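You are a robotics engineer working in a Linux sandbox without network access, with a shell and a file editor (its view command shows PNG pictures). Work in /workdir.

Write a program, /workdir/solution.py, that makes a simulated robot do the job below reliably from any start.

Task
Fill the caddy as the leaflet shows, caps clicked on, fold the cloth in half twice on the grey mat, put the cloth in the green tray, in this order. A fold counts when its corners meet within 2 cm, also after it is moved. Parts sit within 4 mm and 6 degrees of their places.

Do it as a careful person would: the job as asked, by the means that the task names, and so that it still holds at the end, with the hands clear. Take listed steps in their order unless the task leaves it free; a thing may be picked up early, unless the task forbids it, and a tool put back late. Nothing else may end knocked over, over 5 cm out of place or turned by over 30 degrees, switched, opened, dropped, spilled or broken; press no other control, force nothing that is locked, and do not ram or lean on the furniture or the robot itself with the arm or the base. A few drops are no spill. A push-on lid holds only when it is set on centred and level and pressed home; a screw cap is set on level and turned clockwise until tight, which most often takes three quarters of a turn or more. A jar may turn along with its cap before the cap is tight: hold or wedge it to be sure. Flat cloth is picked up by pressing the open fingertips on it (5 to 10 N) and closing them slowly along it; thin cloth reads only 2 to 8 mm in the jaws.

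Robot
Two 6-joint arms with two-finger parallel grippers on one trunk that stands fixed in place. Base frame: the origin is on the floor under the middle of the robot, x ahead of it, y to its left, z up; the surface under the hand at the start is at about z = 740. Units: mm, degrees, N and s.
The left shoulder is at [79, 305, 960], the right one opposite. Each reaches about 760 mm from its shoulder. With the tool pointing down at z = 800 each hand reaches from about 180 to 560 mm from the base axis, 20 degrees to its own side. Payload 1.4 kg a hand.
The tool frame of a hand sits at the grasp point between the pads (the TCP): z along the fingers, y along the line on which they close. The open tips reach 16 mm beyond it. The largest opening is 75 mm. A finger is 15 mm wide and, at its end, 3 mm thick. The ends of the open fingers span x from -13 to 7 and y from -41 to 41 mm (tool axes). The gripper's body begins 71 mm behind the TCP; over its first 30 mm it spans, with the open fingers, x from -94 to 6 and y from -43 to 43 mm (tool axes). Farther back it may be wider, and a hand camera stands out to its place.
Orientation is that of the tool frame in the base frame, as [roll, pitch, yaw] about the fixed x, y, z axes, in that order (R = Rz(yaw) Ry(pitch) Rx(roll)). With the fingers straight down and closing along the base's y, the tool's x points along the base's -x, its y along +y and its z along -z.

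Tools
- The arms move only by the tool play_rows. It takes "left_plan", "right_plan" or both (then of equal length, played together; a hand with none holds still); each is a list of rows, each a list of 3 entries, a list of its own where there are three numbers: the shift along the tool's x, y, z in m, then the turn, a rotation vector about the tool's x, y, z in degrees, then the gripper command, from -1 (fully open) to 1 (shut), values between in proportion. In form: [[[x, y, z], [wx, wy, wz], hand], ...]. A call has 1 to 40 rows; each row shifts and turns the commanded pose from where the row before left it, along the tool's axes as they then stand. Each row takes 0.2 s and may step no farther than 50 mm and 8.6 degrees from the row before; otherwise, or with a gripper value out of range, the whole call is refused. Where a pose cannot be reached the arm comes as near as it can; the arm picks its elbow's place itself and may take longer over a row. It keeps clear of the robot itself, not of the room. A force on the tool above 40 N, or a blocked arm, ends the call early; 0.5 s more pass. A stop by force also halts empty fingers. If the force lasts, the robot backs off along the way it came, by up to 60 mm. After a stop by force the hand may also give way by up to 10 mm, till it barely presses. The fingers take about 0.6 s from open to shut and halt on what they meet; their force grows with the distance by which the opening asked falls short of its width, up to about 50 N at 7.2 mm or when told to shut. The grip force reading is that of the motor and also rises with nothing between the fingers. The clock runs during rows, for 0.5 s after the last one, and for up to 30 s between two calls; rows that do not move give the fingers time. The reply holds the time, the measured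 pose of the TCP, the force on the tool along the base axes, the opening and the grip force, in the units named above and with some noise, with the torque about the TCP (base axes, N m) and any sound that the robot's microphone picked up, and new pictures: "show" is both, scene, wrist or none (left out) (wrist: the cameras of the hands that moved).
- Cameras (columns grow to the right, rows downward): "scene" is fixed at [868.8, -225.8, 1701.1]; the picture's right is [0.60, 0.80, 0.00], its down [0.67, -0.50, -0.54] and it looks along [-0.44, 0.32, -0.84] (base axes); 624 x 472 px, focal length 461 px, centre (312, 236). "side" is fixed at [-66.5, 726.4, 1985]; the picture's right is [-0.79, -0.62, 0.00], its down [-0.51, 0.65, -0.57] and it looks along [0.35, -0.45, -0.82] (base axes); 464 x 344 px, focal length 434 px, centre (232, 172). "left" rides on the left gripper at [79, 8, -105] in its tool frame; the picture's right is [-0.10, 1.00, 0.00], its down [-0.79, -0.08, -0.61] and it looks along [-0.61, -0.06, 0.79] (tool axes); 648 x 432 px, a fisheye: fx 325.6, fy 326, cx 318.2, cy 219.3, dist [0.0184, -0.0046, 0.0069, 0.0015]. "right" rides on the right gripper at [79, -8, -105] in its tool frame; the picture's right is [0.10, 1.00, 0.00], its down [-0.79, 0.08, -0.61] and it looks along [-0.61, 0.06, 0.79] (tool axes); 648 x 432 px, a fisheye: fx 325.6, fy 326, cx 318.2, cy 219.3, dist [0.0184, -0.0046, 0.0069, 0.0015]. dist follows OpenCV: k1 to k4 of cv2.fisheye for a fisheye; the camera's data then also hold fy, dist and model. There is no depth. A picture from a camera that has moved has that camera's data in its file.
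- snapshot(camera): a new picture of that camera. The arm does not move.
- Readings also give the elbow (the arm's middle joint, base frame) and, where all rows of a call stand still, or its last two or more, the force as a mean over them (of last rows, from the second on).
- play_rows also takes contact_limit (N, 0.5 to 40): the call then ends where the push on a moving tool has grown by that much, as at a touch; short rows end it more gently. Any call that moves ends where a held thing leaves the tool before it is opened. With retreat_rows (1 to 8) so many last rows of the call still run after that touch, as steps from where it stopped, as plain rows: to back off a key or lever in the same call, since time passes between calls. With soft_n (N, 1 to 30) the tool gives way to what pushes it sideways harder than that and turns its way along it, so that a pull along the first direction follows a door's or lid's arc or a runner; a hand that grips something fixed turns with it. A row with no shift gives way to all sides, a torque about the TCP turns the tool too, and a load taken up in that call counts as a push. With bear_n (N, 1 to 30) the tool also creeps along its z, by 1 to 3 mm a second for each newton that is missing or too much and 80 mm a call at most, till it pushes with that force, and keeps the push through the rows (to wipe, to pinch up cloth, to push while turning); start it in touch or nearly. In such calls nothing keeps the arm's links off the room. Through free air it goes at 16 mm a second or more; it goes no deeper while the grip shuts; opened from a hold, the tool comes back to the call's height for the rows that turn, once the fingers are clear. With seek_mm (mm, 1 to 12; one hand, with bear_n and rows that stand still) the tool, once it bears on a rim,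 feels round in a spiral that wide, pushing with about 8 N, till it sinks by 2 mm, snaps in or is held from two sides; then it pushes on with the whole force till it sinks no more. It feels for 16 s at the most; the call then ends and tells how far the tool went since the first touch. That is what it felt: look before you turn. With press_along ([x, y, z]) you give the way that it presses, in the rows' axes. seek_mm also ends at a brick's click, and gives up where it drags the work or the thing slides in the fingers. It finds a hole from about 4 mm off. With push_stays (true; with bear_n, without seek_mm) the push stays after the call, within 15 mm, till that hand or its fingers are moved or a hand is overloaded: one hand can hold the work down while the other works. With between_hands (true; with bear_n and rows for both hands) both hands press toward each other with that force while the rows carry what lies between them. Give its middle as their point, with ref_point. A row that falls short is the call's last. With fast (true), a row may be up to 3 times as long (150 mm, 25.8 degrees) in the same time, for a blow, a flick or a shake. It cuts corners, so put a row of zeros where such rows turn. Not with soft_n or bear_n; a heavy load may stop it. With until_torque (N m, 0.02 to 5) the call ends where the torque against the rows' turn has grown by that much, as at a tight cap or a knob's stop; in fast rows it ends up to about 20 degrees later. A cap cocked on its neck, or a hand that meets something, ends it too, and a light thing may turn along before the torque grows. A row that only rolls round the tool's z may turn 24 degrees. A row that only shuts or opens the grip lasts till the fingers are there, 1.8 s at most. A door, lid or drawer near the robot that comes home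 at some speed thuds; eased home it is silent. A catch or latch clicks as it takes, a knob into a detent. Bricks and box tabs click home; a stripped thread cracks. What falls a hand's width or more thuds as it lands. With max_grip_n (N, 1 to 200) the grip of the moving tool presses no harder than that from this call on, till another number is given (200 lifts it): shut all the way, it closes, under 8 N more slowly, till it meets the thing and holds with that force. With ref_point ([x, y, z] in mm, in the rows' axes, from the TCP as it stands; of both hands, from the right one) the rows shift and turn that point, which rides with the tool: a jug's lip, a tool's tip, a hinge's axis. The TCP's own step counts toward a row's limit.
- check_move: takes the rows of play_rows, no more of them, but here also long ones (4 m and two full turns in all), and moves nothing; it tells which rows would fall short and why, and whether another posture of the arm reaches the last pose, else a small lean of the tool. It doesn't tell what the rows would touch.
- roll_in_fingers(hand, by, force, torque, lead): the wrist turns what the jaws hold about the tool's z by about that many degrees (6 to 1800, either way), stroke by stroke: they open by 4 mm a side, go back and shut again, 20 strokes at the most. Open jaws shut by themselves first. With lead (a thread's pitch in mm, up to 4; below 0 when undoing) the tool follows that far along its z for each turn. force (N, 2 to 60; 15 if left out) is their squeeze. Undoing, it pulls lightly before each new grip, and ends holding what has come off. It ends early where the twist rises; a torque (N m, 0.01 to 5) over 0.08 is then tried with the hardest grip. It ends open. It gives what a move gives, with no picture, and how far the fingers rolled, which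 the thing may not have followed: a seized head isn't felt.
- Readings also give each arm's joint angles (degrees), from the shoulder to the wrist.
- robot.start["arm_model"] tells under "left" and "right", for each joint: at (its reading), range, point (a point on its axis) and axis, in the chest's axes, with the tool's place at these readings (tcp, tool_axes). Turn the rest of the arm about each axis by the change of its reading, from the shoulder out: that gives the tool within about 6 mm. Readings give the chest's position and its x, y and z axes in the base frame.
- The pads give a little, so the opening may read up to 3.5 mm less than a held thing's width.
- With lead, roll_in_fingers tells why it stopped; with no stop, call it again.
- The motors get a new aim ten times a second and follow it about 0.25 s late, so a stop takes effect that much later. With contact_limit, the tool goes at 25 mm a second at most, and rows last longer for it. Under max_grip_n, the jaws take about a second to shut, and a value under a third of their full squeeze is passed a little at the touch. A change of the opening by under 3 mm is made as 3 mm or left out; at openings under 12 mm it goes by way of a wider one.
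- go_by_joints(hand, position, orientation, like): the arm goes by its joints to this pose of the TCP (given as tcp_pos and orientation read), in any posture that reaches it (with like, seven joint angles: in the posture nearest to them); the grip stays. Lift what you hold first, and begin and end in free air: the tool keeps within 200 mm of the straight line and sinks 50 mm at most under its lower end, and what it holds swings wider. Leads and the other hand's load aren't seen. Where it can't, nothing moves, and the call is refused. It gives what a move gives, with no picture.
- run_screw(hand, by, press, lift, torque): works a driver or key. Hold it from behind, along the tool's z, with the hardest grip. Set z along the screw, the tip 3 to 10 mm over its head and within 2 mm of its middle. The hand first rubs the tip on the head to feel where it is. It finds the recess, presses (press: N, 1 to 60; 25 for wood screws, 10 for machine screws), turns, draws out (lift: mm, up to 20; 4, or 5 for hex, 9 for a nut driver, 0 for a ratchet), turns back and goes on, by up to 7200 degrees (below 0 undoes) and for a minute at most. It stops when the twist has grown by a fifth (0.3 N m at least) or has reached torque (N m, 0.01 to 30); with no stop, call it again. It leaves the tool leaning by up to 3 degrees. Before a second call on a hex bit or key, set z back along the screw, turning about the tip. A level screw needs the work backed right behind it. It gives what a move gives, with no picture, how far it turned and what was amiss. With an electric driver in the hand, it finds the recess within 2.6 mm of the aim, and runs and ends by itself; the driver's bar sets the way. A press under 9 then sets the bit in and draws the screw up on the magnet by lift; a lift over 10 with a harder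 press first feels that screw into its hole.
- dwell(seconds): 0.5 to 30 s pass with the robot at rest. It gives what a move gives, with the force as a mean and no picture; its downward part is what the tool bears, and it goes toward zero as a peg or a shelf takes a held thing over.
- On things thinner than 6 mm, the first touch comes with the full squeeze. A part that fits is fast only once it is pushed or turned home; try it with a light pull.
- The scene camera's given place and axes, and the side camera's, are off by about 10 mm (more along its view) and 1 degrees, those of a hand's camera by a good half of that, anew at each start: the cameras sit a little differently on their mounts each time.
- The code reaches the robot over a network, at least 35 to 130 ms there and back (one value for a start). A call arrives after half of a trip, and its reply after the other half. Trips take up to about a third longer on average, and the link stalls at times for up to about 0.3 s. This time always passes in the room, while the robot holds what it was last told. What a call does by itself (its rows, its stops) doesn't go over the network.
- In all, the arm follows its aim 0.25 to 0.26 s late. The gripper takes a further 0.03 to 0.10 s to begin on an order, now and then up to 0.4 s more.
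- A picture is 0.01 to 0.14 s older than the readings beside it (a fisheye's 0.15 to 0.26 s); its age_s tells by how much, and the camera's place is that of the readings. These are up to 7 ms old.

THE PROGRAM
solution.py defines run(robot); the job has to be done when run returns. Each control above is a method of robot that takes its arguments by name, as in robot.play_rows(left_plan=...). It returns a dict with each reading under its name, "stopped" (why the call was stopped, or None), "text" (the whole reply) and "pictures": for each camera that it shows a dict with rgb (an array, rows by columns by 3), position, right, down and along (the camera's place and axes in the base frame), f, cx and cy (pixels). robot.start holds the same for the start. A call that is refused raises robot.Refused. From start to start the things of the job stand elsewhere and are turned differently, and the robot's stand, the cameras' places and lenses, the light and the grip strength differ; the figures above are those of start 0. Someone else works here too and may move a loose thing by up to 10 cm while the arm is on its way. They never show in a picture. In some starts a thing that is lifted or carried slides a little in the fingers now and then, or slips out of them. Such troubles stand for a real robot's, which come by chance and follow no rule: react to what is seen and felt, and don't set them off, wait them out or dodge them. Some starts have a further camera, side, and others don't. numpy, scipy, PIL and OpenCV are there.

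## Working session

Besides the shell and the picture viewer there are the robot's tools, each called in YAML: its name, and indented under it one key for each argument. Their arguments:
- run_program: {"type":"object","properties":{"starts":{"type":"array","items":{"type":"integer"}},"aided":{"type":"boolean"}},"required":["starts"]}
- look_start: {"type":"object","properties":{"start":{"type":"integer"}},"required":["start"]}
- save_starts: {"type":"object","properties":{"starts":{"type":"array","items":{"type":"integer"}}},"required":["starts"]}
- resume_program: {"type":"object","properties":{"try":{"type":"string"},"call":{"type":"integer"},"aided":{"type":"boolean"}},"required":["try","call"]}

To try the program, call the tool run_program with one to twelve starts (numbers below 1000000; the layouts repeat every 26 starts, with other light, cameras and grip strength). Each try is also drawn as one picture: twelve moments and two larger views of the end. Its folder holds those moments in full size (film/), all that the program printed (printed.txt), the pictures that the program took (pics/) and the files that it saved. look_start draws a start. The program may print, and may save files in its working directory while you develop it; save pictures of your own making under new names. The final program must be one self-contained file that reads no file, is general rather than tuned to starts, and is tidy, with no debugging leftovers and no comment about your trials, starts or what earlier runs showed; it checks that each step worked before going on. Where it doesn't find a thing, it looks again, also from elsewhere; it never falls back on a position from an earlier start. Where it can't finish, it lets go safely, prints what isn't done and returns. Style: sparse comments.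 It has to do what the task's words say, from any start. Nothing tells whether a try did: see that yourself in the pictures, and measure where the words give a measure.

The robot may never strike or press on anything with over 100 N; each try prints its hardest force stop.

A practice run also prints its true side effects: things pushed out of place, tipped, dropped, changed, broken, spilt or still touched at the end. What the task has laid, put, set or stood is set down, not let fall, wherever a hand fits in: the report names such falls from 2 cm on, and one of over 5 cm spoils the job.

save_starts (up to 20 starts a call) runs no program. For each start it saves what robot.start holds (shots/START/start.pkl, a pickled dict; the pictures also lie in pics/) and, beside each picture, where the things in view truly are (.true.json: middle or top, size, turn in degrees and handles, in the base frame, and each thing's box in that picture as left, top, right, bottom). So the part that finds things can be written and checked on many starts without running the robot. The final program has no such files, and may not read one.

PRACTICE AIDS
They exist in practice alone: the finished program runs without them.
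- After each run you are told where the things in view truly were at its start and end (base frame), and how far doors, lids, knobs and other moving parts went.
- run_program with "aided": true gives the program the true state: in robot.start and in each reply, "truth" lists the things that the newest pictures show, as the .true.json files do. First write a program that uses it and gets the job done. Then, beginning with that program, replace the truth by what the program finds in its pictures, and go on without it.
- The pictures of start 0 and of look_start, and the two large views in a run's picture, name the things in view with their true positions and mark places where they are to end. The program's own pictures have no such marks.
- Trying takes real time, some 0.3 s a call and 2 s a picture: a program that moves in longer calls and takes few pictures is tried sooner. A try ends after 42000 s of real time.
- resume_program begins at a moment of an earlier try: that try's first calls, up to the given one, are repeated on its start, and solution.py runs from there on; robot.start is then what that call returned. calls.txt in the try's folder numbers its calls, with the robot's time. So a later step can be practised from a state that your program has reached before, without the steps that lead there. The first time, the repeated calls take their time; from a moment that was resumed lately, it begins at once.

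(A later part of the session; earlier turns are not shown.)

View /workdir/tmp/a.png

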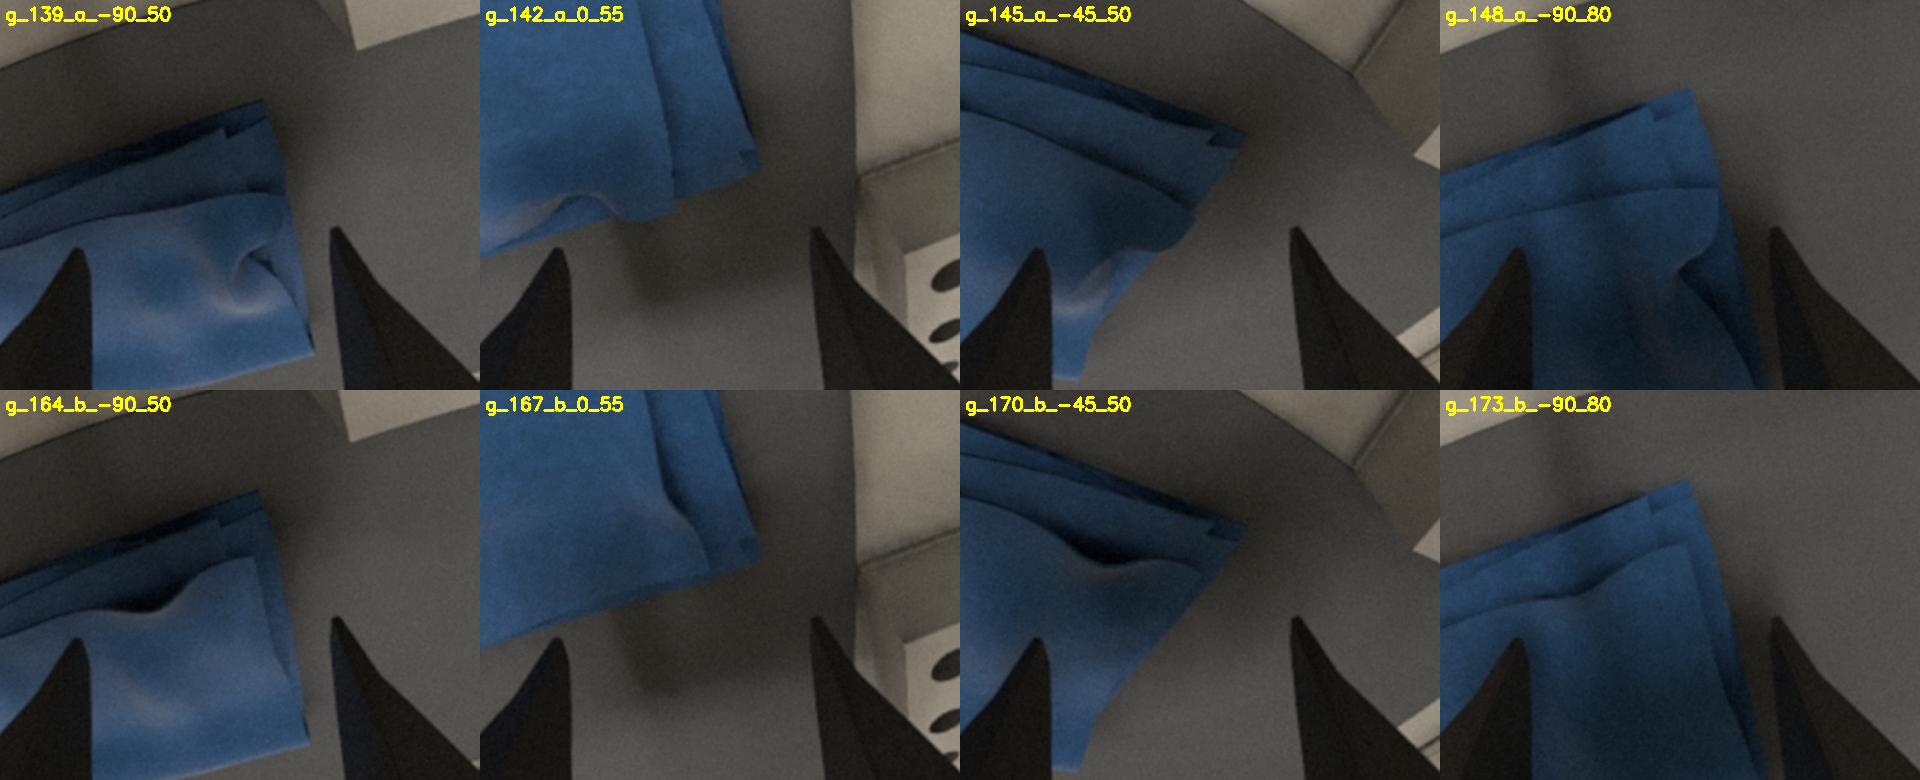

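```bash
cd /workdir && ls && wc -l src/*.py dev/*.py
```

```text
build.py
cal5.py
camlib.py
cm.sh
ctl.py
ctl2.py
ctl3.py
dev
exp1.py
exp2.py
exp3.py
fit1.py
fit2.py
layouts.py
lib.py
mock.py
mont.py
off.py
ortho.py
pics
runs
sfm.py
shots
show.py
solution.py
src
start0
t1.py
t10.py
t11.py
t12.py
t13.py
t14.py
t2.py
t3.py
t4.py
t5.py
t6.py
t7.py
t8.py
t9.py
tmp
  115 src/a_kin.py
  101 src/b_shapes.py
  121 src/c_arm.py
  178 src/d_view.py
  155 src/e_calib.py
  215 src/f_things.py
  133 src/g_motion.py
   87 src/h_survey.py
   68 dev/cl.py
   25 dev/cl1.py
   16 dev/cl10.py
   10 dev/cl11.py
   26 dev/cl2.py
   36 dev/cl3.py
   30 dev/cl4.py
   23 dev/cl5.py
   16 dev/cl6.py
   39 dev/cl7.py
   20 dev/cl8.py
   15 dev/cl9.py
   72 dev/cm.py
   40 dev/ctl1.py
   23 dev/probe.py
   53 dev/rec.py
    5 dev/surv.py
   44 dev/survey1.py
 1666 total
```

```bash
cd /workdir && cat src/a_kin.py src/b_shapes.py src/c_arm.py
```

```text
from functools import cached_property
from itertools import combinations

import cv2
import numpy as np
from scipy import ndimage, sparse
from scipy.spatial.transform import Rotation

UP = np.array([0., 0., 1.])
SHOULDER = {'left': np.array([60., 300., 960.]), 'right': np.array([60., -300., 960.])}
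FLANGE_TO_TOOL = np.array([[0., 0., 1.], [0., 1., 0.], [-1., 0., 0.]])
TCP_IN_FLANGE = np.array([166.3, 0., -44.])
Q_LOW = np.array([-148., -88., 2., -88., -88., -118.])
Q_HIGH = np.array([148., 118., 175., 88., 88., 118.])


def unit(v):
    v = np.asarray(v, float)
    return v / np.maximum(np.linalg.norm(v, axis=-1, keepdims=True), 1e-12)


def norm(v):
    return np.linalg.norm(v, axis=-1)


def wrap(a, period=360.):
    return (a + period / 2) % period - period / 2


def heading(deg):
    return np.array([np.cos(np.radians(deg)), np.sin(np.radians(deg)), 0.])


def bearing(v):
    return float(np.degrees(np.arctan2(v[1], v[0])))


def rot(axis, deg):
    a = np.radians(deg)
    i, j = (axis + 1) % 3, (axis + 2) % 3
    R = np.zeros(np.shape(a) + (3, 3))
    R[..., axis, axis] = 1
    R[..., i, i] = R[..., j, j] = np.cos(a)
    R[..., j, i] = np.sin(a)
    R[..., i, j] = -np.sin(a)
    return R


def turn(v):
    return Rotation.from_rotvec(v, degrees=True).as_matrix()


def turn_of(R):
    return Rotation.from_matrix(R).as_rotvec(degrees=True)


def aim(azimuth, pitch=0., lean=0.):
    """Tool axes: fingers down, swung forward by pitch and sideways by lean, facing azimuth."""
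    return rot(2, azimuth) @ rot(0, lean) @ rot(1, -pitch) @ np.diag([-1., 1., -1.])


def chain(side, q):
    """Origins and axes of the six links, and the tool's pose."""
    q = np.asarray(q, float)
    R1 = rot(2, q[..., 0])
    R2 = R1 @ rot(1, q[..., 1])
    R3 = R2 @ rot(1, q[..., 2] - 90)
    R4 = R3 @ rot(1, q[..., 3])
    R5 = R4 @ rot(2, q[..., 4])
    R6 = R5 @ rot(0, q[..., 5])
    p2 = SHOULDER[side] + 20 * R1[..., 0]
    p3 = p2 + 264 * R2[..., 2]
    p4 = p3 + R3 @ np.array([245., 0., 60.])
    p5 = p4 + 74 * R4[..., 0]
    origins = [SHOULDER[side] + 0 * p2, p2, p3, p4, p5, p5]
    return origins, [R1, R2, R3, R4, R5, R6], p5 + R6 @ TCP_IN_FLANGE, R6 @ FLANGE_TO_TOOL


def forward(side, q):
    return chain(side, q)[2:]


def inverse(side, p, R):
    """Joint angles for a tool pose; NaN where the arm is too short."""
    R6 = R @ FLANGE_TO_TOOL.T
    w = p - R6 @ TCP_IN_FLANGE - SHOULDER[side]
    q1 = np.degrees(np.arctan2(w[..., 1], w[..., 0]))
    M = rot(2, -q1) @ R6
    q5 = np.degrees(np.arcsin(np.clip(M[..., 1, 0], -1, 1)))
    s = np.arctan2(-M[..., 2, 0], M[..., 0, 0])
    q6 = np.degrees(np.arctan2(-M[..., 1, 2], M[..., 1, 1]))
    r = np.hypot(w[..., 0], w[..., 1]) - 20 - 74 * np.cos(s)
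    z = w[..., 2] + 74 * np.sin(s)
    d, fore = np.hypot(r, z), np.hypot(245, 60)
    with np.errstate(invalid='ignore'):
        q2 = np.degrees(np.arctan2(r, z) - np.arccos((264 ** 2 + d * d - fore ** 2) / (2 * 264 * d)))
        q3 = 180 - np.degrees(np.arccos((264 ** 2 + fore ** 2 - d * d) / (2 * 264 * fore)) - np.arctan2(60, 245))
    return np.stack([q1, q2, q3, wrap(np.degrees(s) + 90 - q2 - q3), q5, q6], -1)


def slack(q):
    """Degrees left to the nearest joint limit (the stretched elbow counts as one)."""
    room = np.minimum(q - Q_LOW - [0, 0, 20, 0, 0, 0], Q_HIGH - q).min(-1)
    return np.where(np.isnan(room), -99., room)


def joints_of(reply, side):
    a = reply[side + '_joint angles']
    s = -1 if side == 'left' else 1
    return np.array([s * a[0], a[1], a[3], a[4], -s * (a[5] - 90), s * a[6]])


def pose_of(reply, side):
    R = Rotation.from_euler('xyz', reply[side + '_orientation'], degrees=True).as_matrix()
    return np.array(reply[side + '_tcp_pos'], float), R
TABLE = 740.
MAT, MAT_HALF = 742., 190.
MOUNT = {'left': (np.array([79.08, 8.75, -105.33]), rot(2, 95.58) @ rot(0, -37.76)),
         'right': (np.array([79.07, -6.61, -105.26]), rot(2, 84.4) @ rot(0, -37.74))}
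FINGER = np.array([[7, 16], [-5.5, 16], [-62, -38], [-88, -49], [-88, -70], [7, -70.]])


class Pose:
    """A rigid placement, or an array of them."""

    def __init__(self, p=(0., 0., 0.), R=np.eye(3)):
        self.p, self.R = np.array(p, float), np.array(R, float)

    def __mul__(self, other):
        return Pose(self.p + (self.R @ other.p[..., None])[..., 0], self.R @ other.R)

    def __getitem__(self, index):
        shape = np.broadcast_shapes(self.p.shape[:-1], self.R.shape[:-2])
        return Pose(np.broadcast_to(self.p, shape + (3,))[index], np.broadcast_to(self.R, shape + (3, 3))[index])

    def inv(self):
        back = np.swapaxes(self.R, -1, -2)
        return Pose(-(back @ self.p[..., None])[..., 0], back)

    def carry(self, points):
        return points @ np.swapaxes(self.R, -1, -2) + self.p[..., None, :]

    def shifted(self, v):
        return Pose(self.p + v, self.R)

    def toward(self, other, t):
        t = np.asarray(t, float)[..., None]
        return Pose(self.p + t * (other.p - self.p), self.R @ turn(t * turn_of(self.R.T @ other.R)))


def flat(x, y, z, yaw=0.):
    return Pose([x, y, z], rot(2, yaw))


class Solid:
    """A box, or a cylinder about z, given by its half sizes."""

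    def __init__(self, pose, half, round_=False):
        self.pose, self.half, self.round = pose, np.array(half, float), round_

    def at(self, pose):
        return Solid(pose * self.pose, self.half, self.round)

    def distance(self, points):
        d = np.abs((points - self.pose.p) @ self.pose.R)
        if self.round:
            a, b = np.hypot(d[..., 0], d[..., 1]) - self.half[0], d[..., 2] - self.half[2]
            return np.hypot(np.maximum(a, 0), np.maximum(b, 0)) + np.minimum(np.maximum(a, b), 0)
        d -= self.half
        return norm(np.maximum(d, 0)) + np.minimum(d.max(-1), 0)


def box(x0, x1, y0, y1, z0, z1):
    low, high = np.array([x0, y0, z0], float), np.array([x1, y1, z1], float)
    return Solid(Pose((low + high) / 2), (high - low) / 2)


def rod(z0, z1, radius):
    return Solid(Pose([0, 0, (z0 + z1) / 2]), [radius, radius, (z1 - z0) / 2], True)


def gap(solids, balls, cap=30.):
    """Least distance, up to cap, from balls (..., n, 4: centre and radius) to solids."""
    points = balls.reshape(-1, 4)
    least = np.full(len(points), cap)
    for solid in solids:
        reach = np.abs(solid.pose.R) @ solid.half + cap
        near = np.nonzero((np.abs(points[:, :3] - solid.pose.p) < reach + points[:, 3:]).all(1))[0]
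        least[near] = np.minimum(least[near], solid.distance(points[near, :3]) - points[near, 3])
    return least.reshape(balls.shape[:-1]).min(-1)


def along(corners, step, closed=True):
    """Points at most step apart along a polygon."""
    corners = np.asarray(corners, float)
    ends = np.roll(corners, -1, 0) if closed else corners[1:]
    return np.concatenate([np.linspace(a, b, int(norm(b - a) / step) + 1, endpoint=False) for a, b in zip(corners, ends)])


def finger_points(opening, sign, step):
    rim = along(FINGER, step)
    plate = np.r_[rim, [[0, 0], [-8, -12], [-8, -30], [-25, -30], [-8, -50], [-35, -50], [-60, -55]]]
    thick = np.interp(plate[:, 1], [-57, -5, 16], [27, 6, 2.8])
    return np.concatenate([np.c_[plate[:, 0], sign * (opening / 2 + t), plate[:, 1]] for t in (0 * thick, thick)])


def hand_balls(side, opening):
    fingers = np.concatenate([finger_points(opening, sign, 9) for sign in (-1, 1)])
    body = [[x, y, -86, 17] for x in (-80, -56, -32, -8) for y in (-30, 0, 30)]
    camera = [[*(MOUNT[side][0] - [x, 0, 0]), r] for x, r in ((0, 18), (25, 10), (45, 10), (65, 10))]
    return np.r_[np.c_[fingers, np.zeros(len(fingers))], body, camera, [[-44, 0, -125, 44]]]


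def carry_balls(pose, balls):
    centres = pose.carry(balls[:, :3])
    return np.concatenate([centres, np.broadcast_to(balls[:, 3:], centres.shape[:-1] + (1,))], -1)
FLEX = np.array([0., .035, .065, .13, .35, 0.])
BACKLASH = .11
STICTION = np.array([.24, .25, .2, .15, .15, .15])
STIFFNESS = np.radians([80e3, 80e3, 80e3, 10e3, 10e3, 10e3])
LINK_MASS = [0., 1.47, .98, .47, .4, .8]
OPEN = 75.


class Stuck(Exception):
    """A step that did not work."""


class Halted(Stuck):
    """A move that ended early."""


def joint_axes(frames):
    return [frame[..., k] for frame, k in zip(frames, (2, 1, 1, 1, 2, 0))]


def droop(side, q):
    """Degrees by which the links hang off their motors under their own weight."""
    origins, frames, _, _ = chain(side, q)
    centres = [origins[0], (origins[1] + origins[2]) / 2, (origins[2] + origins[3]) / 2 + 20 * frames[2][..., 2],
               (origins[3] + origins[4]) / 2, origins[4] + 20 * frames[4][..., 0], origins[4] + frames[5] @ [80., 0., -10.]]
    torque = np.stack([sum(np.sum(np.cross(centres[k] - origins[j], -.00981 * LINK_MASS[k] * UP) * axis, -1)
                           for k in range(j, 6)) for j, axis in enumerate(joint_axes(frames))], -1)
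    return FLEX * torque + BACKLASH * np.tanh(torque / .05)


class Arm:
    """One arm. Its joint angles are those of the motors; its poses are true ones, as far as it is calibrated."""

    def __init__(self, side, reply):
        self.side = side
        self.offsets = np.zeros(6)
        self.mount = Pose(*MOUNT[side])
        self.base = Pose()
        self.lens = Lens(reply['pictures'][side])
        self.lead = np.zeros(6)
        self.grip = -1.
        self.held = self.hold = None
        self.read(reply)
        self.order = self.q.copy()

    def read(self, reply):
        self.q = inverse(self.side, *pose_of(reply, self.side))
        if not np.all(np.abs(self.q - joints_of(reply, self.side)) < 3):
            self.q = joints_of(reply, self.side)
        self.q[0] -= BACKLASH * self.lead[0]
        self.opening = reply[self.side + '_grip_width']
        self.force = np.array(reply.get(self.side + '_mean force', reply[self.side + '_ft_force']), float)

    def tool(self, q=None):
        q = self.q if q is None else q
        return self.base * Pose(*forward(self.side, q + self.offsets + droop(self.side, q)))

    def joints(self, tool):
        local = (self.base.inv() * tool)[...]
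        q = inverse(self.side, local.p, local.R) - self.offsets
        return q - droop(self.side, q - droop(self.side, q))

    def balls(self, q, opening, load=None):
        """Balls that cover the arm from the elbow on, and what it holds."""
        origins, frames, _, _ = chain(self.side, q + self.offsets)
        fore = [origins[2] + frames[2] @ [x, 0., z] for x, z in ((0, 0), (60, 55), (120, 60), (180, 60), (245, 60))]
        centres = self.base.carry(np.stack(fore + [origins[4], origins[4] + 35 * frames[4][..., 2]], -2))
        radii = np.broadcast_to(np.array([48., 38, 36, 36, 44, 44, 40])[:, None], centres.shape[:-1] + (1,))
        hand = hand_balls(self.side, opening)
        hand = hand if load is None else np.r_[hand, load]
        return np.concatenate([carry_balls(self.tool(q), hand), np.concatenate([centres, radii], -1)], -2)

    def load(self):
        return carry_balls(self.hold, self.held.shape.balls) if self.held else None

    def solids(self):
        """The arm as an obstacle for the other one."""
        balls = self.balls(self.q, self.opening)
        fingers = self.tool().carry(np.array([[-30., 0, -45], [0, 0, -15], self.mount.p]))
        balls = np.r_[balls[-8:], np.c_[fingers, [70, 50, 25]], [[*(balls[-7, :3] + SHOULDER[self.side]) / 2, 70]]]
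        return [rod(-r, r, r).at(Pose(centre)) for *centre, r in balls]

    def levers(self, point, q=None):
        """Millimetres that a point of the tool moves for a degree of each joint."""
        q = self.q if q is None else q
        return ((self.tool(q + .01 * np.eye(6)) * Pose(point)).p - (self.tool(q) * Pose(point)).p).T / .01

    def line(self, goal, step=25., start=None):
        start = start or self.tool()
        n = int(max(norm(goal.p - start.p) / step, norm(turn_of(start.R.T @ goal.R)) / 5)) + 1
        return self.joints(start.toward(goal, np.arange(1, n + 1) / n))

    def sweep(self, vias, step=30.):
        """A path through joint space, in steps that rows can take."""
        path, start = [], self.q
        for via in vias:
            poses = self.tool(np.linspace(start, via, 25))
            shift = norm(np.diff(poses.p, axis=0)).max()
            swing = norm(turn_of(np.swapaxes(poses.R[:-1], 1, 2) @ poses.R[1:])).max()
            ticks = np.linspace(0, 1, int(24 * max(shift / step, swing / 6)) + 2)
            path += list(start + np.outer(np.r_[ticks[1] / 2, ticks[1:-1], 1 - ticks[1] / 3, 1], via - start))
            start = via

    def orders(self, path):
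        """Motor orders for a path: each joint is led by as much as friction keeps it back."""
        orders, last = [], self.q
        for q in path:
            moved = np.abs(q - last) > .02
            self.lead = np.where(moved, np.sign(q - last), self.lead)
            last = np.where(moved, q, last)
            orders.append(last + STICTION * self.lead)
        return np.array(orders)

    def steps(self, orders):
        poses = Pose(*forward(self.side, np.r_[[self.order], orders]))
        steps = poses[:-1].inv() * poses[1:]
        return steps.p, turn_of(steps.R)

    def rows(self, orders, grips):
        return [[(p / 1000).tolist(), w.tolist(), float(g)] for p, w, g in zip(*self.steps(orders), grips)]
```

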